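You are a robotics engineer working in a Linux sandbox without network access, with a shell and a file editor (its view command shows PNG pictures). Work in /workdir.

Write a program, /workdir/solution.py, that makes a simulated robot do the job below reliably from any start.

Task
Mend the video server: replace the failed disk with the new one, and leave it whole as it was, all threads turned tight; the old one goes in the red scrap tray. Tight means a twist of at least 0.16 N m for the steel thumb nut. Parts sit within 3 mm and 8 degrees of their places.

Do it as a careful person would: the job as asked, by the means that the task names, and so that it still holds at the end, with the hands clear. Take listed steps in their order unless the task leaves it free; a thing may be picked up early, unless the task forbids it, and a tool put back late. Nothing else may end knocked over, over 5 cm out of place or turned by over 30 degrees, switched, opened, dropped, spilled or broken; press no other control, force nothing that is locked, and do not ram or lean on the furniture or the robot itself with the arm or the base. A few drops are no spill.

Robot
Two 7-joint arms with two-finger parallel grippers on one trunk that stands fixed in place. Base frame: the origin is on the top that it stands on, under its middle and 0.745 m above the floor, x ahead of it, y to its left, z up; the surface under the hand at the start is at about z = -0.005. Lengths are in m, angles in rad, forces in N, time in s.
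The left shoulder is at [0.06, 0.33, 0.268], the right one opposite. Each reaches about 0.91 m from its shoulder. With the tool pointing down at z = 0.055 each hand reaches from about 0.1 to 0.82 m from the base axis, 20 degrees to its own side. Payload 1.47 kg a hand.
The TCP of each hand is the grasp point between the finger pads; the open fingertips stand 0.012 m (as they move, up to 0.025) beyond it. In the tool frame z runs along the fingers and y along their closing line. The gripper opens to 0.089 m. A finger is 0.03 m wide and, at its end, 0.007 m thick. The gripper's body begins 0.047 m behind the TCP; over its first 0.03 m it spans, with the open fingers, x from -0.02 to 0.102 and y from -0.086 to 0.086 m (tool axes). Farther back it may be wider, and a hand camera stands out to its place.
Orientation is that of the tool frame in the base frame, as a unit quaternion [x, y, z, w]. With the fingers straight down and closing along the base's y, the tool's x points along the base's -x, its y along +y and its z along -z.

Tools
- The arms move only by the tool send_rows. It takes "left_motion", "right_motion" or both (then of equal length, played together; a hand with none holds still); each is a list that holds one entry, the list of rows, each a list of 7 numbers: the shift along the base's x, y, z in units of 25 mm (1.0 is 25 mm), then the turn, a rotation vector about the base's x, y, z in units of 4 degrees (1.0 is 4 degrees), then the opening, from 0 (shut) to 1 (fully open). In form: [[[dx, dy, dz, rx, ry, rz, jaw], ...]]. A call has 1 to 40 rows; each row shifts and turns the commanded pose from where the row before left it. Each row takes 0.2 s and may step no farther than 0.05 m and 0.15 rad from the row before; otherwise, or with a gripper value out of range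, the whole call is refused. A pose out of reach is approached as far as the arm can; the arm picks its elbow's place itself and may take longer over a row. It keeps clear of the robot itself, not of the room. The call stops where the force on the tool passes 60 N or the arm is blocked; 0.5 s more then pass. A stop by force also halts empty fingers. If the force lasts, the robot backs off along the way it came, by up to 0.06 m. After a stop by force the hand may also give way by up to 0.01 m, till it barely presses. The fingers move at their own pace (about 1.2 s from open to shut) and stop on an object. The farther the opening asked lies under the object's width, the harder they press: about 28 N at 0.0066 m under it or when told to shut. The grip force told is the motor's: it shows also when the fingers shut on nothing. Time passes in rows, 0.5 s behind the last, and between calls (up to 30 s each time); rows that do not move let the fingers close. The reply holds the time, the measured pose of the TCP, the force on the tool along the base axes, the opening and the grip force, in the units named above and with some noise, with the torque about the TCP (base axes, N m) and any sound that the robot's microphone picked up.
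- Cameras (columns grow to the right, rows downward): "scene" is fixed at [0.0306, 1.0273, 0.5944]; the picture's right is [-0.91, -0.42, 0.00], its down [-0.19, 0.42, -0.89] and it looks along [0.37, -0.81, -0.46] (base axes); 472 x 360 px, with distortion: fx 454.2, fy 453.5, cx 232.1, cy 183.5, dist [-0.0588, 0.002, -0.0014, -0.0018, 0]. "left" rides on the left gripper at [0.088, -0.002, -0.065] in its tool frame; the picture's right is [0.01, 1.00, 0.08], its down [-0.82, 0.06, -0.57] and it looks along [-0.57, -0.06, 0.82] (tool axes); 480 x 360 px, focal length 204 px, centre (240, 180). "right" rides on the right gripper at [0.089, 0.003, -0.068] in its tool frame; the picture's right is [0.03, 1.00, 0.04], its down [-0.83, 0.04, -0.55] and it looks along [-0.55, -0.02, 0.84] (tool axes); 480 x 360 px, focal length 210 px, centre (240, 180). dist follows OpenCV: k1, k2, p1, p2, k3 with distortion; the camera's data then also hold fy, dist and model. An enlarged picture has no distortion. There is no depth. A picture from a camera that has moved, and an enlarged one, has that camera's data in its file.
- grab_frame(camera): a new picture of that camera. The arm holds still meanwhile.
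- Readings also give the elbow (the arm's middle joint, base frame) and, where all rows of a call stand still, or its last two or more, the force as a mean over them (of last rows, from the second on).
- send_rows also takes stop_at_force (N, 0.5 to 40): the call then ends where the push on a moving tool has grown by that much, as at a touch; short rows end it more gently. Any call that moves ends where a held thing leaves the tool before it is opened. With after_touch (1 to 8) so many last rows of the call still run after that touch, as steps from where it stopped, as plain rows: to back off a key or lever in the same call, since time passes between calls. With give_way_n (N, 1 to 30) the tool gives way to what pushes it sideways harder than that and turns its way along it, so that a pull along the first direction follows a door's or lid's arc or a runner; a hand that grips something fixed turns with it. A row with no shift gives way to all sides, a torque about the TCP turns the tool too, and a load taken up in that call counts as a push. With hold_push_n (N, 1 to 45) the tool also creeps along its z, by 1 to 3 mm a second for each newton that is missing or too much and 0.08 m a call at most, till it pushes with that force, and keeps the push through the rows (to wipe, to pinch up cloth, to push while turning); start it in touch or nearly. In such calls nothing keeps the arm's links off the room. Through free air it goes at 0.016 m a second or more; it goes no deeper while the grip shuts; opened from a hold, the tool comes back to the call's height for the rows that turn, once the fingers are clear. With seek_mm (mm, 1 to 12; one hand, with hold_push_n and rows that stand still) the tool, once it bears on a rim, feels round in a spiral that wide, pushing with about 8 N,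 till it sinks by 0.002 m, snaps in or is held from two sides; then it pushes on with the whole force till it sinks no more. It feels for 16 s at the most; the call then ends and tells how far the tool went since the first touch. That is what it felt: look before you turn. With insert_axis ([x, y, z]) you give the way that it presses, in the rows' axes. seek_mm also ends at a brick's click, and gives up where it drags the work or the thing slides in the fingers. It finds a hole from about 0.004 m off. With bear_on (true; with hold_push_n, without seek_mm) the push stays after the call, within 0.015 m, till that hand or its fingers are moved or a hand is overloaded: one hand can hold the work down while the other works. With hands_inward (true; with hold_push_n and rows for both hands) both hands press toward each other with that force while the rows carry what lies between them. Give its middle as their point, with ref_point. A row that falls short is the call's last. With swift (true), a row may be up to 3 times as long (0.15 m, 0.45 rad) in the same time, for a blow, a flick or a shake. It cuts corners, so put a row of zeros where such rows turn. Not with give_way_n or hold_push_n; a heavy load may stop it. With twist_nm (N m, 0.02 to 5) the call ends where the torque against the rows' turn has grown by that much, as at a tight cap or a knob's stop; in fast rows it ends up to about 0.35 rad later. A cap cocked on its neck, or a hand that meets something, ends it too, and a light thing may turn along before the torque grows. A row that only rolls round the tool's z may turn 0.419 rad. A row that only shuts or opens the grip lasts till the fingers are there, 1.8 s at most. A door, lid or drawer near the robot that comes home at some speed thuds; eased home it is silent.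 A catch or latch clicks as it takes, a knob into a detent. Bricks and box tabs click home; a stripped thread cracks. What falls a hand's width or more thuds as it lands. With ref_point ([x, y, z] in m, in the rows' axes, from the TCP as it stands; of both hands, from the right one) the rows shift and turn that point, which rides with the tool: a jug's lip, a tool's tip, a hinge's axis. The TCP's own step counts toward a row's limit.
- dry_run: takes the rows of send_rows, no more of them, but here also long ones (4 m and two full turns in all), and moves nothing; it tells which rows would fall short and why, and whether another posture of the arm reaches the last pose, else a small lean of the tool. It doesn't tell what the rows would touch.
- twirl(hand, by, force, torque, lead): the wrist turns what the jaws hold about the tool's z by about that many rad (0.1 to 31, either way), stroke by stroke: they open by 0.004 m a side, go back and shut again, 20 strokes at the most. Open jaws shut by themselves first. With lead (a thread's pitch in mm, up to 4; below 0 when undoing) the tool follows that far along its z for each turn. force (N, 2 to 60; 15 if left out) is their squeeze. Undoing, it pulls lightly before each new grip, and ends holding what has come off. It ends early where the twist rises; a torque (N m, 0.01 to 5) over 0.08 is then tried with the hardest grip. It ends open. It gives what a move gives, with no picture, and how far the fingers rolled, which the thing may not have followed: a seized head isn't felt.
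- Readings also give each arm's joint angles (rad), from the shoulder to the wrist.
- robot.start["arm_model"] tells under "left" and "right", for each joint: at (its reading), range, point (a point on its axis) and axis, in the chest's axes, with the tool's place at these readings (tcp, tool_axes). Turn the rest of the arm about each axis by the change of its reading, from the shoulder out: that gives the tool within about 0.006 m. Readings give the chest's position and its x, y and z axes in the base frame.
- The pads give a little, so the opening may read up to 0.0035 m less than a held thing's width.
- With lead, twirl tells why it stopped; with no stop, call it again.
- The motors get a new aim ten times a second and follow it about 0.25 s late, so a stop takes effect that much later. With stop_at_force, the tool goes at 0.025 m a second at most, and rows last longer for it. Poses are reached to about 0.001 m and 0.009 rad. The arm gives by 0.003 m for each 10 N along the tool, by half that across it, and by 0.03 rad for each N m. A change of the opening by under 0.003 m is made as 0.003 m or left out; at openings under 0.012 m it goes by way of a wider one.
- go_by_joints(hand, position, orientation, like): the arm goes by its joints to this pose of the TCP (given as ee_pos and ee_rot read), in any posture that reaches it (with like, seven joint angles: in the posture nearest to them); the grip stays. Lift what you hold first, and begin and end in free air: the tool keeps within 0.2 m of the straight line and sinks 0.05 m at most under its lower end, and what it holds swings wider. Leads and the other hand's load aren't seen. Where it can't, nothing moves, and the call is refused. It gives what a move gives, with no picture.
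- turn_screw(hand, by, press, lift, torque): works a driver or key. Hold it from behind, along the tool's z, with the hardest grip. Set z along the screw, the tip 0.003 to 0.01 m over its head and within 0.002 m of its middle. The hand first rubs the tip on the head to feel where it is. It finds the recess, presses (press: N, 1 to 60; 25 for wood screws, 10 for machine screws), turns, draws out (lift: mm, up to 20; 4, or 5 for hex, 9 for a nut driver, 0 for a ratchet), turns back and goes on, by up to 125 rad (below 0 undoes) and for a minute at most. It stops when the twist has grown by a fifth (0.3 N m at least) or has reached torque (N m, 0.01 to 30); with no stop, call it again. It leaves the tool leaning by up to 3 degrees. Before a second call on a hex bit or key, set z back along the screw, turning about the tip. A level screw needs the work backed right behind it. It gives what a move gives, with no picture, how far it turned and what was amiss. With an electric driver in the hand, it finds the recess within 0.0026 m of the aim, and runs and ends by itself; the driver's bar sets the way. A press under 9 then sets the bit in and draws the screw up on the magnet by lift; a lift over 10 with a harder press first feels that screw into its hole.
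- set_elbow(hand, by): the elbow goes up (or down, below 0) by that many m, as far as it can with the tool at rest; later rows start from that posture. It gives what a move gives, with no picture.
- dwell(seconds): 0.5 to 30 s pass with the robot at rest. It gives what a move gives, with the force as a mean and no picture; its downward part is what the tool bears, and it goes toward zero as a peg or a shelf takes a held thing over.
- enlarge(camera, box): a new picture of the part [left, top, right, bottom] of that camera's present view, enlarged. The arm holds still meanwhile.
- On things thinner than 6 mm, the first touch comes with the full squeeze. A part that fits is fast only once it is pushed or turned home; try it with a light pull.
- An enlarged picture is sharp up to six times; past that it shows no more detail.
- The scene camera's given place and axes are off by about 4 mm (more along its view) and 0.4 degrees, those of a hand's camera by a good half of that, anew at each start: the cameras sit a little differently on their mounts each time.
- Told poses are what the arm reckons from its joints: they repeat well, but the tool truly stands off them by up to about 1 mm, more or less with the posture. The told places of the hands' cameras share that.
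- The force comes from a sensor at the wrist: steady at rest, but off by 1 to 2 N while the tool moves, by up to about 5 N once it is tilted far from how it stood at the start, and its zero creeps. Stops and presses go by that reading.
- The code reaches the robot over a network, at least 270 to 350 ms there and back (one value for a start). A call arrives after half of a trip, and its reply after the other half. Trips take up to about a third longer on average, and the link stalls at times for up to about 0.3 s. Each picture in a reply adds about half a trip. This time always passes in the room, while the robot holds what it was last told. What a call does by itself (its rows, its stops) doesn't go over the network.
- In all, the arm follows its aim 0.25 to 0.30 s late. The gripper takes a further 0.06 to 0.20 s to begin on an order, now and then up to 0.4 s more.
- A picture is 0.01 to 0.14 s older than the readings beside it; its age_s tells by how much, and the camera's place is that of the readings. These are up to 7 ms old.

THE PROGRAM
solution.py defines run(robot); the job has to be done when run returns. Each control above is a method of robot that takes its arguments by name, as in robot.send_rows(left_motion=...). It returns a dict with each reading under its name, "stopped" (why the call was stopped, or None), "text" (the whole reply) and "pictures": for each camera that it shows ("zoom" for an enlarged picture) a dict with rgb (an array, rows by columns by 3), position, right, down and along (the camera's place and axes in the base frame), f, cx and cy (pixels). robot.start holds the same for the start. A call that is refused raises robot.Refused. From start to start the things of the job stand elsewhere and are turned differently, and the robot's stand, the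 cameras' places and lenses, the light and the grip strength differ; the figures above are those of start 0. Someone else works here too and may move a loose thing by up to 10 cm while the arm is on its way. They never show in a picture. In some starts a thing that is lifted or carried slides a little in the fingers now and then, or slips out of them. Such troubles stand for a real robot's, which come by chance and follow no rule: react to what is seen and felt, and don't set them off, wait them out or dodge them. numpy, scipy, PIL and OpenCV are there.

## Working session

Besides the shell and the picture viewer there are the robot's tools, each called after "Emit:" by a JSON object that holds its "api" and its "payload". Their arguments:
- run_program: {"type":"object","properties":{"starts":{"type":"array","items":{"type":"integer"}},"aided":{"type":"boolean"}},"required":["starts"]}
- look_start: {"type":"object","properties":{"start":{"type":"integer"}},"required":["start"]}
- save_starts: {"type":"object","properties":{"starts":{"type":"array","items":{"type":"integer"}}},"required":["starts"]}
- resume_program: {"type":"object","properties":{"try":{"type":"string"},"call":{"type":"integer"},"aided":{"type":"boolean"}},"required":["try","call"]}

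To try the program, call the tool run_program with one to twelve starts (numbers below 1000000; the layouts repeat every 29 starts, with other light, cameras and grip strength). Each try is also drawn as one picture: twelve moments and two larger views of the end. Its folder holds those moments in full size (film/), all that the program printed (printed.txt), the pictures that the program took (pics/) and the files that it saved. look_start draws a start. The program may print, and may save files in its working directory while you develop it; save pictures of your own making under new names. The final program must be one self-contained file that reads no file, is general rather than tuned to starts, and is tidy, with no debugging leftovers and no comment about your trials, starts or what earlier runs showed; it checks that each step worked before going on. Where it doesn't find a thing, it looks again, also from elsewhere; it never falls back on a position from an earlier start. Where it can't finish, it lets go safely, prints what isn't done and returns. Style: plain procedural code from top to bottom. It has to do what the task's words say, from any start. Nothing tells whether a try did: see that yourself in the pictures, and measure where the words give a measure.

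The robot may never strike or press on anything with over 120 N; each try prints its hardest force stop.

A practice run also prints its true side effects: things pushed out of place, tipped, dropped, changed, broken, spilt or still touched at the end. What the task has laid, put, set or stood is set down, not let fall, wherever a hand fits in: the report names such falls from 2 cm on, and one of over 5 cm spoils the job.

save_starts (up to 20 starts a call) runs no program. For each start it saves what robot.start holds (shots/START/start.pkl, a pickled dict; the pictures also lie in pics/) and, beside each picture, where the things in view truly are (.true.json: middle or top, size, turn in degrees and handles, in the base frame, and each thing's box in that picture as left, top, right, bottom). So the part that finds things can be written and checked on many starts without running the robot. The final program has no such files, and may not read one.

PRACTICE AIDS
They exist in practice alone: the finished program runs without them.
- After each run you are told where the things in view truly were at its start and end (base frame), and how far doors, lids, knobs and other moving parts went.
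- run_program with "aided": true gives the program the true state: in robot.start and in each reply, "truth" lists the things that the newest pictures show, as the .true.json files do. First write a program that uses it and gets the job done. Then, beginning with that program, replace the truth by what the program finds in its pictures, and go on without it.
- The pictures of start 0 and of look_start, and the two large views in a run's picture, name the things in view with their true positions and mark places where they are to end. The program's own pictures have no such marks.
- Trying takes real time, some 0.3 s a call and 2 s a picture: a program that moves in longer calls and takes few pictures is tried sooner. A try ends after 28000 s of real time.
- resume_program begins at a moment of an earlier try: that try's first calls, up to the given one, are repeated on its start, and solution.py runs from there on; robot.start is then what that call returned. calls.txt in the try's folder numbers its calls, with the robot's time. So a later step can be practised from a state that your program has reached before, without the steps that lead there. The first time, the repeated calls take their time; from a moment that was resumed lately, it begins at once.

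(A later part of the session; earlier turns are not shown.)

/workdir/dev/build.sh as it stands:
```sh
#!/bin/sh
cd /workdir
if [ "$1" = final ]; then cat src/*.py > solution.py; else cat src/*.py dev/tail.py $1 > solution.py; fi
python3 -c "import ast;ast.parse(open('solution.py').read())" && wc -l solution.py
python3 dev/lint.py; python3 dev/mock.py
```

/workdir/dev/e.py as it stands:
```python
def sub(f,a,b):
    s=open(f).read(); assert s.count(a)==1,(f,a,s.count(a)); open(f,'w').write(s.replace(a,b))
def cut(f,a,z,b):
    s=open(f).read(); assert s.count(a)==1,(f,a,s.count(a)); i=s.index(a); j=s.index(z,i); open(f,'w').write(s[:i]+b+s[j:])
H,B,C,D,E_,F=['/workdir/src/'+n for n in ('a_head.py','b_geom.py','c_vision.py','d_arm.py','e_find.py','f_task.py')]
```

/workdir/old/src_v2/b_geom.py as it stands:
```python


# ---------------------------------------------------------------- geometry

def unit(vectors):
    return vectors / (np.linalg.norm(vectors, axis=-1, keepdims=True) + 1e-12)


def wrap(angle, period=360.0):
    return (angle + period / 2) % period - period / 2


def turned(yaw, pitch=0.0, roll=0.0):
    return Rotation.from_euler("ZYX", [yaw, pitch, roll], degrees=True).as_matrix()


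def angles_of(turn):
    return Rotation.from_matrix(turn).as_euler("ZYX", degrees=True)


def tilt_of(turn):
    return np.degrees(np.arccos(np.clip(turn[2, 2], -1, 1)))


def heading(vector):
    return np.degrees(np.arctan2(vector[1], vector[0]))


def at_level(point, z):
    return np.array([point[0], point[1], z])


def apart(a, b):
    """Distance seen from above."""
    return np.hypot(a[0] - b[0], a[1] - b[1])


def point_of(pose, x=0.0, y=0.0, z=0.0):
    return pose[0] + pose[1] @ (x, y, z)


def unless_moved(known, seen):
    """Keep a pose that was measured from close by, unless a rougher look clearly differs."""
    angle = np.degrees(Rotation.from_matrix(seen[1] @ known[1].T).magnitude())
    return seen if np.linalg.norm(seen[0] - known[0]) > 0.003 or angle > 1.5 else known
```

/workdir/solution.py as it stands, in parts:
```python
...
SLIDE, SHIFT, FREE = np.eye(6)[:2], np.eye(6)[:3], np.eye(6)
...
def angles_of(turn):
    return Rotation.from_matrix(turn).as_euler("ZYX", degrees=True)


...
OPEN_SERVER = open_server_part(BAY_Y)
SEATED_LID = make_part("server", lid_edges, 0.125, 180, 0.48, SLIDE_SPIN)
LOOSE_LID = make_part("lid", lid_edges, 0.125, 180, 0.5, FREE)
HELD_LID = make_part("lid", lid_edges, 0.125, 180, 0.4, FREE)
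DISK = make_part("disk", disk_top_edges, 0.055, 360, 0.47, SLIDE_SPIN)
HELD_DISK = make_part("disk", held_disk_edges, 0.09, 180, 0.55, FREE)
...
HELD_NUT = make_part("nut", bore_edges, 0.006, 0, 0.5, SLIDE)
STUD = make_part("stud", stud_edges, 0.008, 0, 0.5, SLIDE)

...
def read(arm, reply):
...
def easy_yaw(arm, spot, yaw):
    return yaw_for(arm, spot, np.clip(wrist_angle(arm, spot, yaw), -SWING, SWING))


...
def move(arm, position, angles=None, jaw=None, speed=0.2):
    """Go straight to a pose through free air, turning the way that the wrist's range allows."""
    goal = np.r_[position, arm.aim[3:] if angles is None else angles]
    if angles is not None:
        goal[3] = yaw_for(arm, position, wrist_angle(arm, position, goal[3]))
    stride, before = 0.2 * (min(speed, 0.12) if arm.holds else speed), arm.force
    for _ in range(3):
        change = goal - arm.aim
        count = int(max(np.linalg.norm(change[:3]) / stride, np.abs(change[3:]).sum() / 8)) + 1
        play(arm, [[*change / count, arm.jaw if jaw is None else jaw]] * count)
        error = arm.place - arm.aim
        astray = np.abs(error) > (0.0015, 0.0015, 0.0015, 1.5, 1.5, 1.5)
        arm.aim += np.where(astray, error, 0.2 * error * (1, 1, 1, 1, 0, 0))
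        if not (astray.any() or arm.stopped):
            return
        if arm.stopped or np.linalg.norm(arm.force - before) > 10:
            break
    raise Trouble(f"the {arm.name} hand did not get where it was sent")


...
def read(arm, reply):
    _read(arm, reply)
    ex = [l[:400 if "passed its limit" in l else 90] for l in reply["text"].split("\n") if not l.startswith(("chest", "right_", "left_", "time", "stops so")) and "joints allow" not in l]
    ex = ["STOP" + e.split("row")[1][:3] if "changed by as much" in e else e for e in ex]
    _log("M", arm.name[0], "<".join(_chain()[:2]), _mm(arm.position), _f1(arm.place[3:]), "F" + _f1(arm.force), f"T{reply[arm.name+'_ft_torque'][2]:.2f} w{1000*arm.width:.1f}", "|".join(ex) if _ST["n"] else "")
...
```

View /workdir/dev/s.png

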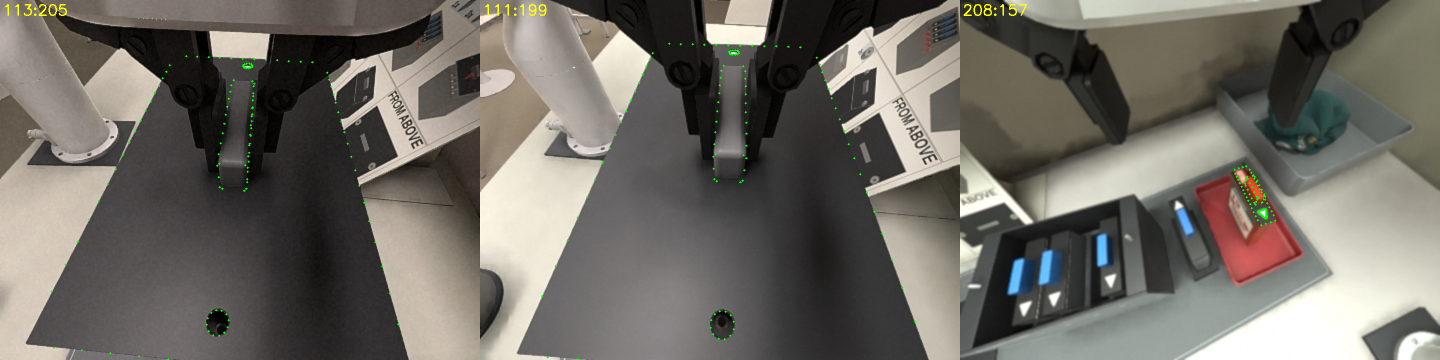

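```bash
cd /workdir && python3 - <<'E'
exec(open('dev/e.py').read())
if "180, 0.4, FREE" in open(C).read():
    sub(C,'lid_edges, 0.125, 180, 0.4, FREE','lid_edges, 0.125, 180, 0.35, FREE')
    sub(C,'"server", lid_edges, 0.125, 180, 0.48','"server", lid_edges, 0.125, 180, 0.45')
    sub(C,'0.055, 360, 0.47','0.055, 360, 0.42')
    sub(C,'stud_edges, 0.008, 0, 0.5,','stud_edges, 0.008, 0, 0.45,')
    sub(E_,'''    for _ in range(3):
        yaw = easy_yaw(arm, guess[0], angles_of(guess[1])[0] + view)
''','''    for side in (0, 0, 180, 90):
        yaw = easy_yaw(arm, guess[0], angles_of(guess[1])[0] + view + side)
''')
E
grep -h "V disk_top" runs/02[78]*/log.txt | sed -E 's/.* \(([0-9.,]*)\) .*/\1/' | tr '\n' ' '; echo; rm -rf old/src_v4; cp -r src old/src_v4; sh dev/build.sh final; grep -nE "open\(|log|truth|TODO|debug" solution.py | head
```

```text
0.66,0.66,0.60,0.49 0.78,0.77,0.54,0.54 0.69,0.69,0.53,0.34 0.74,0.74,0.51,0.51 0.59,0.59,0.45,0.44 0.77,0.55,0.49,0.49 0.59,0.59,0.40,0.27 0.73,0.53,0.47,0.47 0.61,0.35,0.34,0.34 0.74,0.49,0.49,0.42 0.62,0.62,0.46,0.22 0.75,0.73,0.47,0.47 0.67,0.67,0.46,0.23 0.75,0.57,0.53,0.53 0.69,0.69,0.52,0.23 0.76,0.76,0.50,0.50 0.58,0.57,0.42,0.30 0.74,0.49,0.49,0.43 0.63,0.63,0.45,0.25 0.72,0.48,0.45,0.45 0.61,0.61,0.44,0.28 0.77,0.56,0.56,0.53 0.60,0.60,0.41,0.10 0.76,0.52,0.52,0.49 0.61,0.61,0.46,0.27 0.76,0.65,0.54,0.54 0.60,0.60,0.39,0.26 0.78,0.54,0.54,0.41 0.61,0.39,0.39,0.23 0.71,0.46,0.46,0.38 0.56,0.40,0.32,0.32 0.74,0.50,0.50,0.42 0.60,0.60,0.45,0.20 0.74,0.58,0.48,0.48 0.59,0.59,0.37,0.33 0.72,0.66,0.49,0.49 0.73,0.73,0.52,0.32 0.78,0.57,0.54,0.54 0.51,0.48,0.48,0.35 0.76,0.37,0.37,0.26 0.59,0.59,0.56,0.43 0.77,0.77,0.56,0.56 0.56,0.55,0.28,0.27 0.73,0.49,0.49,0.41 0.59,0.59,0.49,0.41 0.72,0.48,0.48,0.43 0.53,0.53,0.36,0.26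 0.77,0.52,0.52,0.51 
1154 solution.py
unused: []
long lines: []
mock: 220 calls 561s: The server is mended.
mock faults ok
663:    mask = cv2.morphologyEx(mask.astype(np.uint8), cv2.MORPH_OPEN, np.ones((5, 5)))
```

Emit:
{"api": "run_program", "payload": {"starts": [1000,1001,1002,1003,1004,1005,1006,1007,1008,1009,1025,1027]}}

```text
start 1000: the program ran to its end; ended at 896 s after 312 calls; force stops 0; side effects: none; picture: runs/029_start1000/film.png
truly, at the start (base frame, m): server lid middle [0.33, 0.089, 0.2], turned -99.0 degrees; new disk middle [0.363, -0.098, 0.087], turned 95.0 degrees; steel thumb nut middle [0.345, 0.182, 0.199], turned -99.0 degrees; steel thumb nut middle [0.316, -0.004, 0.199], turned -99.0 degrees; red scrap tray top [0.376, -0.232, 0.007], turned 92.0 degrees; video server middle [0.33, 0.089, 0.102], turned -99.0 degrees; red scrap tray middle [0.376, -0.232, 0.022], turned 92.0 degrees; terminal block middle [0.415, 0.298, 0.745], turned -85.0 degrees; grey kitting board middle [0.347, 0.091, 0.018], turned -85.0 degrees; green kitting board middle [0.531, 0.107, 0.732], turned -85.0 degrees; steel power box middle [0.531, 0.107, 0.77], turned -85.0 degrees; terminal block middle [0.412, 0.335, 0.745], turned -85.0 degrees; terminal block middle [0.409, 0.372, 0.745], turned -85.0 degrees; terminal block middle [0.406, 0.409, 0.745], turned -85.0 degrees
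truly, at the end (base frame, m): server lid middle [0.33, 0.09, 0.2], turned -99.0 degrees; steel thumb nut middle [0.344, 0.182, 0.199], turned -28.0 degrees; steel thumb nut middle [0.315, -0.003, 0.199], turned -25.0 degrees; failed disk middle [0.377, -0.232, 0.091], turned -88.0 degrees; red scrap tray top [0.376, -0.232, 0.007], turned 92.0 degrees; red scrap tray middle [0.376, -0.232, 0.021], turned 92.0 degrees; server leaflet middle [0.599, 0.466, 0.125], turned -87.0 degrees; teal t-shirt middle [0.582, -0.496, 0.038], its own corners (two of the hem, then the upper outer ends) [[0.592, -0.625, -0.002], [0.558, -0.487, -0.002], [0.716, -0.585, -0.002], [0.528, -0.577, -0.002]], the middle of its top edge [0.602, -0.362, 0.001], 13% lying open; terminal block middle [0.399, 0.482, 0.745], turned -85.0 degrees; terminal block middle [0.402, 0.445, 0.745], turned -85.0 degrees; terminal block middle [0.406, 0.409, 0.745], turned -85.0 degrees; terminal block middle [0.409, 0.372, 0.745], turned -85.0 degrees; terminal block middle [0.412, 0.335, 0.745], turned -85.0 degrees
The server is mended.

start 1001: the program ran to its end; ended at 907 s after 306 calls; force stops 0; side effects: none; picture: runs/029_start1001/film.png
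truly, at the start (base frame, m): server lid middle [0.354, 0.074, 0.204], turned -89.0 degrees; new disk middle [0.329, -0.109, 0.091], turned 85.0 degrees; steel thumb nut middle [0.352, 0.168, 0.203], turned -89.0 degrees; steel thumb nut middle [0.355, -0.02, 0.203], turned -89.0 degrees; red scrap tray top [0.315, -0.253, 0.011], turned 85.0 degrees; video server middle [0.354, 0.074, 0.106], turned -89.0 degrees; red scrap tray middle [0.315, -0.253, 0.025], turned 85.0 degrees; green kitting board middle [0.531, 0.063, 0.736], turned -95.0 degrees; grey kitting board middle [0.347, 0.08, 0.022], turned -95.0 degrees; terminal block middle [0.455, 0.308, 0.749], turned -95.0 degrees; terminal block middle [0.458, 0.345, 0.749], turned -95.0 degrees; terminal block middle [0.462, 0.382, 0.749], turned -95.0 degrees; orange fuse middle [0.538, 0.337, 0.748], turned -95.0 degrees
truly, at the end (base frame, m): server lid middle [0.353, 0.074, 0.203], turned -89.0 degrees; steel thumb nut middle [0.352, 0.168, 0.202], turned -125.0 degrees; steel thumb nut middle [0.355, -0.02, 0.202], turned -23.0 degrees; failed disk middle [0.315, -0.254, 0.095], turned -96.0 degrees; red scrap tray top [0.315, -0.253, 0.011], turned 85.0 degrees; red scrap tray middle [0.315, -0.253, 0.025], turned 85.0 degrees; teal t-shirt middle [0.473, -0.54, 0.042], its own corners (two of the hem, then the upper outer ends) [[0.46, -0.668, 0.002], [0.451, -0.526, 0.002], [0.589, -0.651, 0.002], [0.405, -0.61, 0.002]], the middle of its top edge [0.517, -0.411, 0.005], 13% lying open; grey tote middle [0.494, -0.541, 0.043], turned -5.0 degrees; terminal block middle [0.469, 0.456, 0.749], turned -95.0 degrees; terminal block middle [0.465, 0.419, 0.749], turned -95.0 degrees; server leaflet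 middle [0.659, 0.33, 0.129], turned -94.0 degrees; terminal block middle [0.462, 0.382, 0.749], turned -95.0 degrees
The server is mended.

start 1002: the program ran to its end; ended at 860 s after 312 calls; force stops 0; side effects: none; picture: runs/029_start1002/film.png
truly, at the start (base frame, m): server lid middle [0.372, 0.143, 0.204], turned -81.0 degrees; new disk middle [0.395, -0.068, 0.091], turned 96.0 degrees; steel thumb nut middle [0.358, 0.236, 0.203], turned -81.0 degrees; steel thumb nut middle [0.387, 0.05, 0.203], turned -81.0 degrees; red scrap tray top [0.423, -0.19, 0.011], turned 86.0 degrees; video server middle [0.372, 0.143, 0.106], turned -81.0 degrees; green kitting board middle [0.558, 0.141, 0.736], turned -84.0 degrees; grey kitting board middle [0.374, 0.121, 0.022], turned -84.0 degrees
truly, at the end (base frame, m): server lid middle [0.373, 0.144, 0.204], turned -81.0 degrees; steel thumb nut middle [0.359, 0.237, 0.203], turned -22.0 degrees; failed disk middle [0.422, -0.189, 0.096], turned -94.0 degrees; red scrap tray top [0.423, -0.19, 0.011], turned 86.0 degrees; red scrap tray middle [0.423, -0.19, 0.026], turned 86.0 degrees; server leaflet middle [0.628, 0.471, 0.13], turned -87.0 degrees; video server middle [0.373, 0.144, 0.106], turned -81.0 degrees; teal t-shirt middle [0.624, -0.461, 0.042], its own corners (two of the hem, then the upper outer ends) [[0.637, -0.589, 0.003], [0.6, -0.452, 0.002], [0.761, -0.545, 0.002], [0.572, -0.543, 0.002]], the middle of its top edge [0.641, -0.325, 0.005], 13% lying open
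The server is mended.

start 1003: the program ran to its end; ended at 889 s after 305 calls; force stops 0; side effects: none; picture: runs/029_start1003/film.png
truly, at the start (base frame, m): server lid middle [0.295, 0.066, 0.199], turned -89.0 degrees; new disk middle [0.299, -0.124, 0.087], turned 91.0 degrees; steel thumb nut middle [0.293, 0.16, 0.198], turned -89.0 degrees; steel thumb nut middle [0.297, -0.028, 0.198], turned -89.0 degrees; red scrap tray top [0.302, -0.269, 0.006], turned 91.0 degrees; video server middle [0.295, 0.066, 0.102], turned -89.0 degrees; red scrap tray middle [0.302, -0.269, 0.021], turned 91.0 degrees; grey kitting board middle [0.295, 0.066, 0.017], turned -89.0 degrees
truly, at the end (base frame, m): server lid middle [0.294, 0.066, 0.199], turned -89.0 degrees; steel thumb nut middle [0.293, 0.16, 0.198], turned -16.0 degrees; steel thumb nut middle [0.297, -0.028, 0.198], turned -38.0 degrees; failed disk middle [0.301, -0.269, 0.091], turned -90.0 degrees; red scrap tray top [0.302, -0.269, 0.006], turned 91.0 degrees; red scrap tray middle [0.302, -0.269, 0.021], turned 91.0 degrees; server leaflet middle [0.578, 0.383, 0.125], turned -91.0 degrees; teal t-shirt middle [0.492, -0.535, 0.037], its own corners (two of the hem, then the upper outer ends) [[0.494, -0.664, -0.002], [0.469, -0.524, -0.002], [0.621, -0.632, -0.003], [0.433, -0.613, -0.003]], the middle of its top edge [0.521, -0.402, 0.001], 13% lying open; grey tote middle [0.513, -0.535, 0.038], turned 1.0 degrees
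The server is mended.

start 1004: the program ran to its end; ended at 877 s after 320 calls; force stops 0; side effects: none; picture: runs/029_start1004/film.png
truly, at the start (base frame, m): server lid middle [0.297, 0.167, 0.198], turned -85.0 degrees; new disk middle [0.313, -0.009, 0.086], turned 94.0 degrees; steel thumb nut middle [0.289, 0.261, 0.197], turned -67.0 degrees; steel thumb nut middle [0.305, 0.073, 0.197], turned -85.0 degrees; red scrap tray top [0.323, -0.154, 0.005], turned 94.0 degrees; video server middle [0.297, 0.167, 0.101], turned -85.0 degrees; teal t-shirt middle [0.525, -0.411, 0.036], its own corners (two of the hem, then the upper outer ends) [[0.533, -0.539, -0.003], [0.502, -0.401, -0.004], [0.658, -0.501, -0.004], [0.47, -0.491, -0.004]], the middle of its top edge [0.548, -0.276, 0.0], 13% lying open; red scrap tray middle [0.323, -0.154, 0.019], turned 94.0 degrees; grey kitting board middle [0.299, 0.181, 0.016], turned -86.0 degrees; server leaflet middle [0.568, 0.535, 0.124], turned -88.0 degrees; grey tote middle [0.546, -0.409, 0.034], turned 4.0 degrees
truly, at the end (base frame, m): server lid middle [0.298, 0.168, 0.198], turned -85.0 degrees; steel thumb nut middle [0.289, 0.261, 0.197], turned 8.0 degrees; steel thumb nut middle [0.305, 0.073, 0.197], turned -16.0 degrees; failed disk middle [0.322, -0.156, 0.09], turned -86.0 degrees; red scrap tray top [0.323, -0.154, 0.005], turned 94.0 degrees; server leaflet middle [0.568, 0.535, 0.124], turned -88.0 degrees; teal t-shirt middle [0.525, -0.411, 0.036], its own corners (two of the hem, then the upper outer ends) [[0.533, -0.539, -0.003], [0.502, -0.401, -0.004], [0.658, -0.501, -0.004], [0.47, -0.491, -0.004]], the middle of its top edge [0.548, -0.276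, 0.0], 13% lying open; red scrap tray middle [0.323, -0.154, 0.019], turned 94.0 degrees; grey tote middle [0.546, -0.409, 0.034], turned 4.0 degrees; video server middle [0.297, 0.167, 0.101], turned -85.0 degrees
The server is mended.

start 1005: the program ran to its end; ended at 917 s after 319 calls; force stops 0; side effects: none; picture: runs/029_start1005/film.png
truly, at the start (base frame, m): server lid middle [0.342, 0.134, 0.2], turned -83.0 degrees; new disk middle [0.338, -0.064, 0.087], turned 91.0 degrees; steel thumb nut middle [0.331, 0.228, 0.199], turned -83.0 degrees; steel thumb nut middle [0.354, 0.041, 0.199], turned -83.0 degrees; red scrap tray top [0.338, -0.217, 0.007], turned 90.0 degrees; video server middle [0.342, 0.134, 0.102], turned -83.0 degrees; red scrap tray middle [0.338, -0.217, 0.02], turned 90.0 degrees; grey kitting board middle [0.336, 0.126, 0.018], turned -89.0 degrees; server leaflet middle [0.617, 0.427, 0.125], turned -91.0 degrees
truly, at the end (base frame, m): server lid middle [0.342, 0.134, 0.2], turned -84.0 degrees; steel thumb nut middle [0.331, 0.227, 0.199], turned -121.0 degrees; steel thumb nut middle [0.352, 0.04, 0.199], turned -17.0 degrees; failed disk middle [0.338, -0.217, 0.091], turned -90.0 degrees; red scrap tray top [0.338, -0.217, 0.007], turned 90.0 degrees; red scrap tray middle [0.338, -0.217, 0.02], turned 90.0 degrees; teal t-shirt middle [0.528, -0.477, 0.037], its own corners (two of the hem, then the upper outer ends) [[0.529, -0.606, -0.002], [0.505, -0.466, -0.002], [0.656, -0.575, -0.002], [0.468, -0.553, -0.002]], the middle of its top edge [0.558, -0.344, 0.001], 13% lying open; server leaflet middle [0.617, 0.427, 0.125], turned -91.0 degrees; grey tote middle [0.549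, -0.476, 0.036], turned 1.0 degrees; video server middle [0.341, 0.133, 0.102], turned -84.0 degrees
The server is mended.

start 1006: the program ran to its end; ended at 1311 s after 505 calls; force stops 0; side effects: none; picture: runs/029_start1006/film.png
truly, at the start (base frame, m): server lid middle [0.325, 0.134, 0.206], turned -88.0 degrees; new disk middle [0.316, -0.055, 0.093], turned 92.0 degrees; steel thumb nut middle [0.322, 0.228, 0.205], turned -88.0 degrees; steel thumb nut middle [0.328, 0.04, 0.205], turned -88.0 degrees; red scrap tray top [0.327, -0.212, 0.013], turned 95.0 degrees; video server middle [0.325, 0.134, 0.108], turned -88.0 degrees; red scrap tray middle [0.327, -0.212, 0.027], turned 95.0 degrees; grey kitting board middle [0.308, 0.135, 0.024], turned -88.0 degrees
truly, at the end (base frame, m): server lid middle [0.326, 0.135, 0.206], turned -89.0 degrees; steel thumb nut middle [0.323, 0.228, 0.205], turned -21.0 degrees; steel thumb nut middle [0.329, 0.04, 0.205], turned -164.0 degrees; failed disk middle [0.327, -0.212, 0.097], turned -86.0 degrees; red scrap tray top [0.327, -0.212, 0.013], turned 95.0 degrees; red scrap tray middle [0.327, -0.212, 0.027], turned 95.0 degrees; server leaflet middle [0.58, 0.515, 0.131], turned -85.0 degrees; teal t-shirt middle [0.517, -0.463, 0.044], its own corners (two of the hem, then the upper outer ends) [[0.521, -0.591, 0.004], [0.493, -0.452, 0.004], [0.647, -0.557, 0.004], [0.459, -0.541, 0.004]], the middle of its top edge [0.543, -0.329, 0.007], 13% lying open; grey tote middle [0.537, -0.461, 0.045], turned 2.0 degrees; video server middle [0.326, 0.134, 0.108], turned -88.0 degrees
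screwing on the right nut: the right nut slipped out of the fingers
screwing on the right nut: the right nut slid in the fingers
screwing on the right nut: the right nut did not go onto its stud
The server is mended.

start 1007: the program ran to its end; ended at 969 s after 346 calls; force stops 0; side effects: none; picture: runs/029_start1007/film.png
truly, at the start (base frame, m): server lid middle [0.295, 0.098, 0.205], turned -89.0 degrees; new disk middle [0.297, -0.092, 0.092], turned 91.0 degrees; steel thumb nut middle [0.294, 0.192, 0.204], turned -89.0 degrees; steel thumb nut middle [0.296, 0.004, 0.204], turned -89.0 degrees; red scrap tray top [0.306, -0.229, 0.012], turned -96.0 degrees; video server middle [0.295, 0.098, 0.107], turned -89.0 degrees; grey kitting board middle [0.295, 0.098, 0.023], turned -89.0 degrees; red scrap tray middle [0.306, -0.229, 0.026], turned -96.0 degrees; relay middle [0.372, -0.117, 0.752], turned -89.0 degrees; brass thumb nut middle [0.373, -0.187, 0.746], turned -89.0 degrees; terminal block middle [0.378, 0.298, 0.75], turned -89.0 degrees; green kitting board middle [0.48, 0.099, 0.737], turned -89.0 degrees; terminal block middle [0.378, 0.335, 0.75], turned -89.0 degrees; steel power box middle [0.48, 0.099, 0.775], turned -89.0 degrees; terminal block middle [0.378, 0.372, 0.75], turned -89.0 degrees; server leaflet middle [0.585, 0.466, 0.13], turned -88.0 degrees
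truly, at the end (base frame, m): server lid middle [0.296, 0.098, 0.205], turned -89.0 degrees; steel thumb nut middle [0.295, 0.192, 0.204], turned -25.0 degrees; steel thumb nut middle [0.296, 0.004, 0.204], turned -47.0 degrees; failed disk middle [0.306, -0.229, 0.096], turned -96.0 degrees; red scrap tray top [0.306, -0.229, 0.012], turned -96.0 degrees; red scrap tray middle [0.306, -0.229, 0.026], turned -96.0 degrees; server leaflet middle [0.585, 0.466, 0.13], turned -88.0 degrees; teal t-shirt middle [0.485, -0.506, 0.043], its own corners (two of the hem, then the upper outer ends) [[0.486, -0.635, 0.003], [0.462, -0.495, 0.003], [0.613, -0.604, 0.003], [0.425, -0.582, 0.003]], the middle of its top edge [0.516, -0.373, 0.006], 13% lying open; grey tote middle [0.506, -0.505, 0.042], turned 1.0 degrees; terminal block middle [0.377, 0.483, 0.75], turned -89.0 degrees; terminal block middle [0.377, 0.446, 0.75], turned -89.0 degrees; terminal block middle [0.377, 0.409, 0.75], turned -89.0 degrees; terminal block middle [0.378, 0.372, 0.75], turned -89.0 degrees; brass thumb nut middle [0.373, -0.187, 0.746], turned -89.0 degrees; terminal block middle [0.378, 0.335, 0.75], turned -89.0 degrees
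taking off the lid: the lid slipped out of the fingers
screwing on the right nut: the right nut slid in the fingers
The server is mended.

start 1008: the program ran to its end; ended at 868 s after 307 calls; force stops 0; side effects: none; picture: runs/029_start1008/film.png
truly, at the start (base frame, m): server lid middle [0.366, 0.103, 0.202], turned -87.0 degrees; new disk middle [0.375, -0.087, 0.089], turned 93.0 degrees; steel thumb nut middle [0.361, 0.197, 0.2], turned -87.0 degrees; steel thumb nut middle [0.37, 0.009, 0.2], turned -87.0 degrees; red scrap tray top [0.4, -0.223, 0.009], turned 99.0 degrees; video server middle [0.366, 0.103, 0.104], turned -87.0 degrees; red scrap tray middle [0.4, -0.223, 0.023], turned 99.0 degrees; green kitting board middle [0.55, 0.112, 0.734], turned -87.0 degrees; grey kitting board middle [0.366, 0.103, 0.02], turned -87.0 degrees
truly, at the end (base frame, m): server lid middle [0.366, 0.103, 0.201], turned -87.0 degrees; steel thumb nut middle [0.36, 0.197, 0.2], turned -20.0 degrees; steel thumb nut middle [0.37, 0.009, 0.2], turned -17.0 degrees; failed disk middle [0.399, -0.223, 0.093], turned -81.0 degrees; red scrap tray top [0.4, -0.223, 0.008], turned 99.0 degrees; red scrap tray middle [0.4, -0.223, 0.022], turned 99.0 degrees; server leaflet middle [0.643, 0.468, 0.127], turned -89.0 degrees; teal t-shirt middle [0.58, -0.492, 0.039], its own corners (two of the hem, then the upper outer ends) [[0.586, -0.621, 0.0], [0.557, -0.482, 0.0], [0.712, -0.585, 0.0], [0.523, -0.571, 0.0]], the middle of its top edge [0.605, -0.358, 0.003], 13% lying open
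The server is mended.

start 1009: the program ran to its end; ended at 1152 s after 420 calls; force stops 1, the hardest at 60 N; side effects: none; picture: runs/029_start1009/film.png
truly, at the start (base frame, m): server lid middle [0.345, 0.051, 0.2], turned -94.0 degrees; new disk middle [0.333, -0.138, 0.087], turned 86.0 degrees; steel thumb nut middle [0.352, 0.145, 0.199], turned -94.0 degrees; steel thumb nut middle [0.339, -0.043, 0.199], turned -94.0 degrees; red scrap tray top [0.337, -0.286, 0.007], turned 76.0 degrees; video server middle [0.345, 0.051, 0.102], turned -94.0 degrees; green kitting board middle [0.53, 0.039, 0.732], turned -94.0 degrees; red scrap tray middle [0.337, -0.286, 0.021], turned 76.0 degrees; terminal block middle [0.446, 0.282, 0.745], turned -94.0 degrees; terminal block middle [0.448, 0.319, 0.745], turned -94.0 degrees; grey kitting board middle [0.345, 0.051, 0.018], turned -94.0 degrees; terminal block middle [0.451, 0.356, 0.745], turned -94.0 degrees
truly, at the end (base frame, m): server lid middle [0.346, 0.051, 0.2], turned -94.0 degrees; steel thumb nut middle [0.351, 0.145, 0.199], turned 54.0 degrees; steel thumb nut middle [0.339, -0.042, 0.199], turned -29.0 degrees; failed disk middle [0.337, -0.285, 0.091], turned -104.0 degrees; red scrap tray top [0.337, -0.286, 0.007], turned 76.0 degrees; red scrap tray middle [0.337, -0.286, 0.02], turned 76.0 degrees; teal t-shirt middle [0.49, -0.565, 0.038], its own corners (two of the hem, then the upper outer ends) [[0.481, -0.694, -0.001], [0.468, -0.552, -0.002], [0.61, -0.673, -0.002], [0.424, -0.637, -0.002]], the middle of its top edge [0.53, -0.435, 0.001], 13% lying open; grey tote middle [0.51, -0.566, 0.041], turned -4.0 degrees; server leaflet middle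 [0.655, 0.347, 0.125], turned -96.0 degrees
screwing on the left nut: the left nut slipped out of the fingers
screwing on the left nut: the left nut slipped out of the fingers
The server is mended.

start 1025: the program ran to its end; ended at 886 s after 313 calls; force stops 0; side effects: none; picture: runs/029_start1025/film.png
truly, at the start (base frame, m): server lid middle [0.366, 0.12, 0.198], turned -82.0 degrees; new disk middle [0.373, -0.067, 0.086], turned 93.0 degrees; steel thumb nut middle [0.353, 0.213, 0.197], turned -82.0 degrees; steel thumb nut middle [0.38, 0.027, 0.197], turned -82.0 degrees; red scrap tray top [0.382, -0.212, 0.005], turned 93.0 degrees; video server middle [0.366, 0.12, 0.101], turned -82.0 degrees; relay middle [0.45, -0.088, 0.745], turned -87.0 degrees; brass thumb nut middle [0.454, -0.157, 0.739], turned -87.0 degrees; green kitting board middle [0.547, 0.134, 0.731], turned -87.0 degrees; terminal block middle [0.435, 0.327, 0.744], turned -87.0 degrees; steel power box middle [0.547, 0.134, 0.769], turned -87.0 degrees; red scrap tray middle [0.382, -0.212, 0.018], turned 93.0 degrees; terminal block middle [0.432, 0.364, 0.744], turned -87.0 degrees; grey kitting board middle [0.362, 0.123, 0.016], turned -87.0 degrees; terminal block middle [0.43, 0.401, 0.744], turned -87.0 degrees; terminal block middle [0.428, 0.438, 0.744], turned -87.0 degrees
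truly, at the end (base frame, m): server lid middle [0.366, 0.12, 0.198], turned -82.0 degrees; steel thumb nut middle [0.354, 0.213, 0.197], turned -13.0 degrees; steel thumb nut middle [0.38, 0.027, 0.197], turned -12.0 degrees; failed disk middle [0.381, -0.21, 0.09], turned -87.0 degrees; red scrap tray top [0.382, -0.212, 0.005], turned 93.0 degrees; red scrap tray middle [0.382, -0.212, 0.018], turned 93.0 degrees; server leaflet middle [0.637, 0.5, 0.124], turned -87.0 degrees; teal t-shirt middle [0.582, -0.471, 0.036], its own corners (two of the hem, then the upper outer ends) [[0.589, -0.599, -0.003], [0.559, -0.461, -0.004], [0.715, -0.562, -0.004], [0.526, -0.55, -0.004]], the middle of its top edge [0.606, -0.337, 0.0], 13% lying open; terminal block middle [0.426, 0.475, 0.744], turned -87.0 degrees; terminal block middle [0.424, 0.512, 0.744], turned -87.0 degrees; terminal block middle [0.428, 0.438, 0.744], turned -87.0 degrees; terminal block middle [0.43, 0.401, 0.744], turned -87.0 degrees; video server middle [0.367, 0.12, 0.101], turned -82.0 degrees; terminal block middle [0.432, 0.364, 0.744], turned -87.0 degrees; grey tote middle [0.603, -0.469, 0.034], turned 3.0 degrees
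The server is mended.

start 1027: the program ran to its end; ended at 845 s after 306 calls; force stops 0; side effects: none; picture: runs/029_start1027/film.png
truly, at the start (base frame, m): server lid middle [0.335, 0.141, 0.206], turned -80.0 degrees; new disk middle [0.355, -0.06, 0.093], turned 91.0 degrees; steel thumb nut middle [0.318, 0.233, 0.205], turned -80.0 degrees; steel thumb nut middle [0.352, 0.048, 0.205], turned -80.0 degrees; red scrap tray top [0.364, -0.194, 0.013], turned 82.0 degrees; video server middle [0.335, 0.141, 0.108], turned -80.0 degrees; red scrap tray middle [0.364, -0.194, 0.027], turned 82.0 degrees; terminal block middle [0.434, 0.332, 0.751], turned -89.0 degrees; grey kitting board middle [0.352, 0.13, 0.024], turned -89.0 degrees; terminal block middle [0.433, 0.369, 0.751], turned -89.0 degrees; green kitting board middle [0.537, 0.133, 0.738], turned -89.0 degrees; steel power box middle [0.537, 0.133, 0.776], turned -89.0 degrees; terminal block middle [0.433, 0.406, 0.751], turned -89.0 degrees; terminal block middle [0.432, 0.443, 0.751], turned -89.0 degrees
truly, at the end (base frame, m): server lid middle [0.335, 0.14, 0.206], turned -80.0 degrees; steel thumb nut middle [0.318, 0.234, 0.205], turned -10.0 degrees; steel thumb nut middle [0.353, 0.049, 0.205], turned -12.0 degrees; failed disk middle [0.362, -0.196, 0.097], turned -98.0 degrees; red scrap tray top [0.364, -0.194, 0.013], turned 82.0 degrees; red scrap tray middle [0.364, -0.194, 0.027], turned 82.0 degrees; teal t-shirt middle [0.545, -0.472, 0.043], its own corners (two of the hem, then the upper outer ends) [[0.547, -0.601, 0.004], [0.522, -0.461, 0.004], [0.673, -0.57, 0.004], [0.486, -0.549, 0.004]], the middle of its top edge [0.575,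 -0.339, 0.007], 13% lying open; server leaflet middle [0.64, 0.493, 0.132], turned -88.0 degrees; video server middle [0.335, 0.141, 0.108], turned -79.0 degrees; grey tote middle [0.566, -0.471, 0.041], turned 1.0 degrees; terminal block middle [0.431, 0.48, 0.751], turned -89.0 degrees; terminal block middle [0.431, 0.517, 0.751], turned -89.0 degrees; terminal block middle [0.432, 0.443, 0.751], turned -89.0 degrees; terminal block middle [0.433, 0.406, 0.751], turned -89.0 degrees; terminal block middle [0.433, 0.369, 0.751], turned -89.0 degrees
The server is mended.
```

```bash
cd /workdir && ls runs/029 && ls runs/029/* | head -60 && wc -l solution.py && md5sum solution.py
```

```text
ls: cannot access 'runs/029': No such file or directory
```

```bash
cd /workdir && ls runs | tail -30; wc -l solution.py; md5sum solution.py; ls -la solution.py
```

```text
027_start107
027_start108
027_start110
027_start111
027_start112
027_start113
028_start201
028_start202
028_start203
028_start204
028_start205
028_start206
028_start207
028_start208
028_start209
028_start211
028_start212
028_start214
029_start1000
029_start1001
029_start1002
029_start1003
029_start1004
029_start1005
029_start1006
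029_start1007
029_start1008
029_start1009
029_start1025
029_start1027
1154 solution.py
68eba63aa5421603a0014e6719b1a8cb  solution.py
-rw-r--r-- 1 agent agent 52043 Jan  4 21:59 solution.py
```

```bash
cd /workdir && ls runs/029_start1009 runs/029_start1009/film; cat runs/029_start1009/printed.txt; grep -n -i -E "stop|force" runs/029_start1009/calls.txt | cut -c1-260 | head -60
```

```text
runs/029_start1009:
calls.txt
film
film.png
pics
printed.txt
solution.py

runs/029_start1009/film:
00_0s.png
01_42s.png
02_88s.png
03_111s.png
04_171s.png
05_261s.png
06_371s.png
07_524s.png
08_735s.png
09_868s.png
10_1017s.png
11_1152s.png
screwing on the left nut: the left nut slipped out of the fingers
screwing on the left nut: the left nut slipped out of the fingers
The server is mended.
```

```bash
cd /workdir && for d in runs/029_*; do echo "== $d"; cat $d/printed.txt; done
```

```text
== runs/029_start1000
The server is mended.
== runs/029_start1001
The server is mended.
== runs/029_start1002
The server is mended.
== runs/029_start1003
The server is mended.
== runs/029_start1004
The server is mended.
== runs/029_start1005
The server is mended.
== runs/029_start1006
screwing on the right nut: the right nut slipped out of the fingers
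screwing on the right nut: the right nut slid in the fingers
screwing on the right nut: the right nut did not go onto its stud
The server is mended.
== runs/029_start1007
taking off the lid: the lid slipped out of the fingers
screwing on the right nut: the right nut slid in the fingers
The server is mended.
== runs/029_start1008
The server is mended.
== runs/029_start1009
screwing on the left nut: the left nut slipped out of the fingers
screwing on the left nut: the left nut slipped out of the fingers
The server is mended.
== runs/029_start1025
The server is mended.
== runs/029_start1027
The server is mended.
```

```bash
cd /workdir && cmp solution.py runs/029_start1009/solution.py && echo same; wc -l runs/029_start1009/calls.txt; tail -130 runs/029_start1009/calls.txt | cut -c1-200
```

```text
same
420 runs/029_start1009/calls.txt
291 800.1 s send_rows
292 811.4 s send_rows
293 813.9 s send_rows
294 815.0 s send_rows
295 816.4 s send_rows
296 818.9 s send_rows
297 821.7 s send_rows
298 828.2 s send_rows
299 828.5 s grab_frame
300 829.1 s enlarge
301 829.7 s enlarge
302 834.4 s send_rows
303 834.6 s grab_frame
304 835.2 s enlarge
305 835.9 s enlarge
306 836.5 s enlarge
307 837.2 s enlarge
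308 837.9 s enlarge
309 838.5 s enlarge
310 839.2 s enlarge
311 839.8 s enlarge
312 840.5 s enlarge
313 841.2 s enlarge
314 841.9 s enlarge
315 842.6 s enlarge
316 847.6 s send_rows
317 847.9 s grab_frame
318 848.5 s enlarge
319 849.2 s enlarge
320 849.8 s enlarge
321 850.6 s enlarge
322 851.2 s enlarge
323 858.8 s send_rows
324 867.8 s send_rows
325 868.2 s enlarge
326 870.1 s send_rows
327 874.0 s send_rows
328 875.1 s send_rows
329 876.2 s send_rows
330 877.8 s send_rows
331 879.9 s send_rows
332 882.8 s send_rows
333 885.4 s send_rows
334 896.8 s send_rows
335 899.0 s send_rows
336 900.1 s send_rows
337 901.6 s send_rows
338 904.0 s send_rows
339 906.7 s send_rows
340 913.2 s send_rows
341 913.5 s grab_frame
342 914.1 s enlarge
343 916.7 s send_rows
344 925.7 s send_rows
345 926.0 s enlarge
346 927.9 s send_rows
347 931.2 s send_rows
348 932.3 s send_rows
349 933.4 s send_rows
350 935.1 s send_rows
351 937.2 s send_rows
352 937.5 s enlarge
353 940.5 s send_rows
354 942.5 s send_rows
355 944.2 s send_rows
356 945.3 s send_rows
357 945.6 s enlarge
358 947.1 s send_rows
359 947.4 s enlarge
360 954.4 s send_rows
361 954.8 s grab_frame
362 955.3 s enlarge
363 956.0 s enlarge
364 956.7 s enlarge
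365 957.3 s enlarge
366 958.0 s enlarge
367 958.8 s enlarge
368 963.8 s send_rows
369 964.1 s grab_frame
370 964.6 s enlarge
371 968.6 s send_rows
372 974.7 s send_rows
373 976.4 s send_rows
374 983.2 s send_rows
375 983.5 s grab_frame
376 984.1 s enlarge
377 993.1 s send_rows
378 1002.1 s send_rows
379 1002.5 s enlarge
380 1004.5 s send_rows
381 1008.1 s send_rows
382 1009.2 s send_rows
383 1010.2 s send_rows
384 1011.7 s send_rows
385 1013.8 s send_rows
386 1014.1 s enlarge
387 1017.1 s send_rows
388 1025.0 s send_rows
389 1025.4 s enlarge
390 1025.8 s enlarge
391 1027.5 s send_rows
392 1029.8 s send_rows
393 1030.9 s send_rows
394 1032.4 s send_rows
395 1033.8 s send_rows
396 1035.0 s send_rows
397 1035.3 s enlarge
398 1036.8 s send_rows
399 1037.1 s enlarge
400 1038.8 s send_rows
401 1041.3 s send_rows
402 1043.0 s send_rows
403 1046.1 s send_rows
404 1053.2 s send_rows
405 1060.2 s send_rows
406 1067.5 s send_rows
407 1074.8 s send_rows
408 1081.9 s send_rows
409 1089.2 s send_rows
410 1134.7 s twirl
411 1135.8 s send_rows
412 1137.1 s send_rows
413 1138.7 s send_rows
414 1140.4 s send_rows
415 1144.0 s send_rows
416 1145.1 s send_rows
417 1146.2 s send_rows
418 1147.3 s send_rows
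419 1150.3 s send_rows
420 1151.4 s send_rows
```

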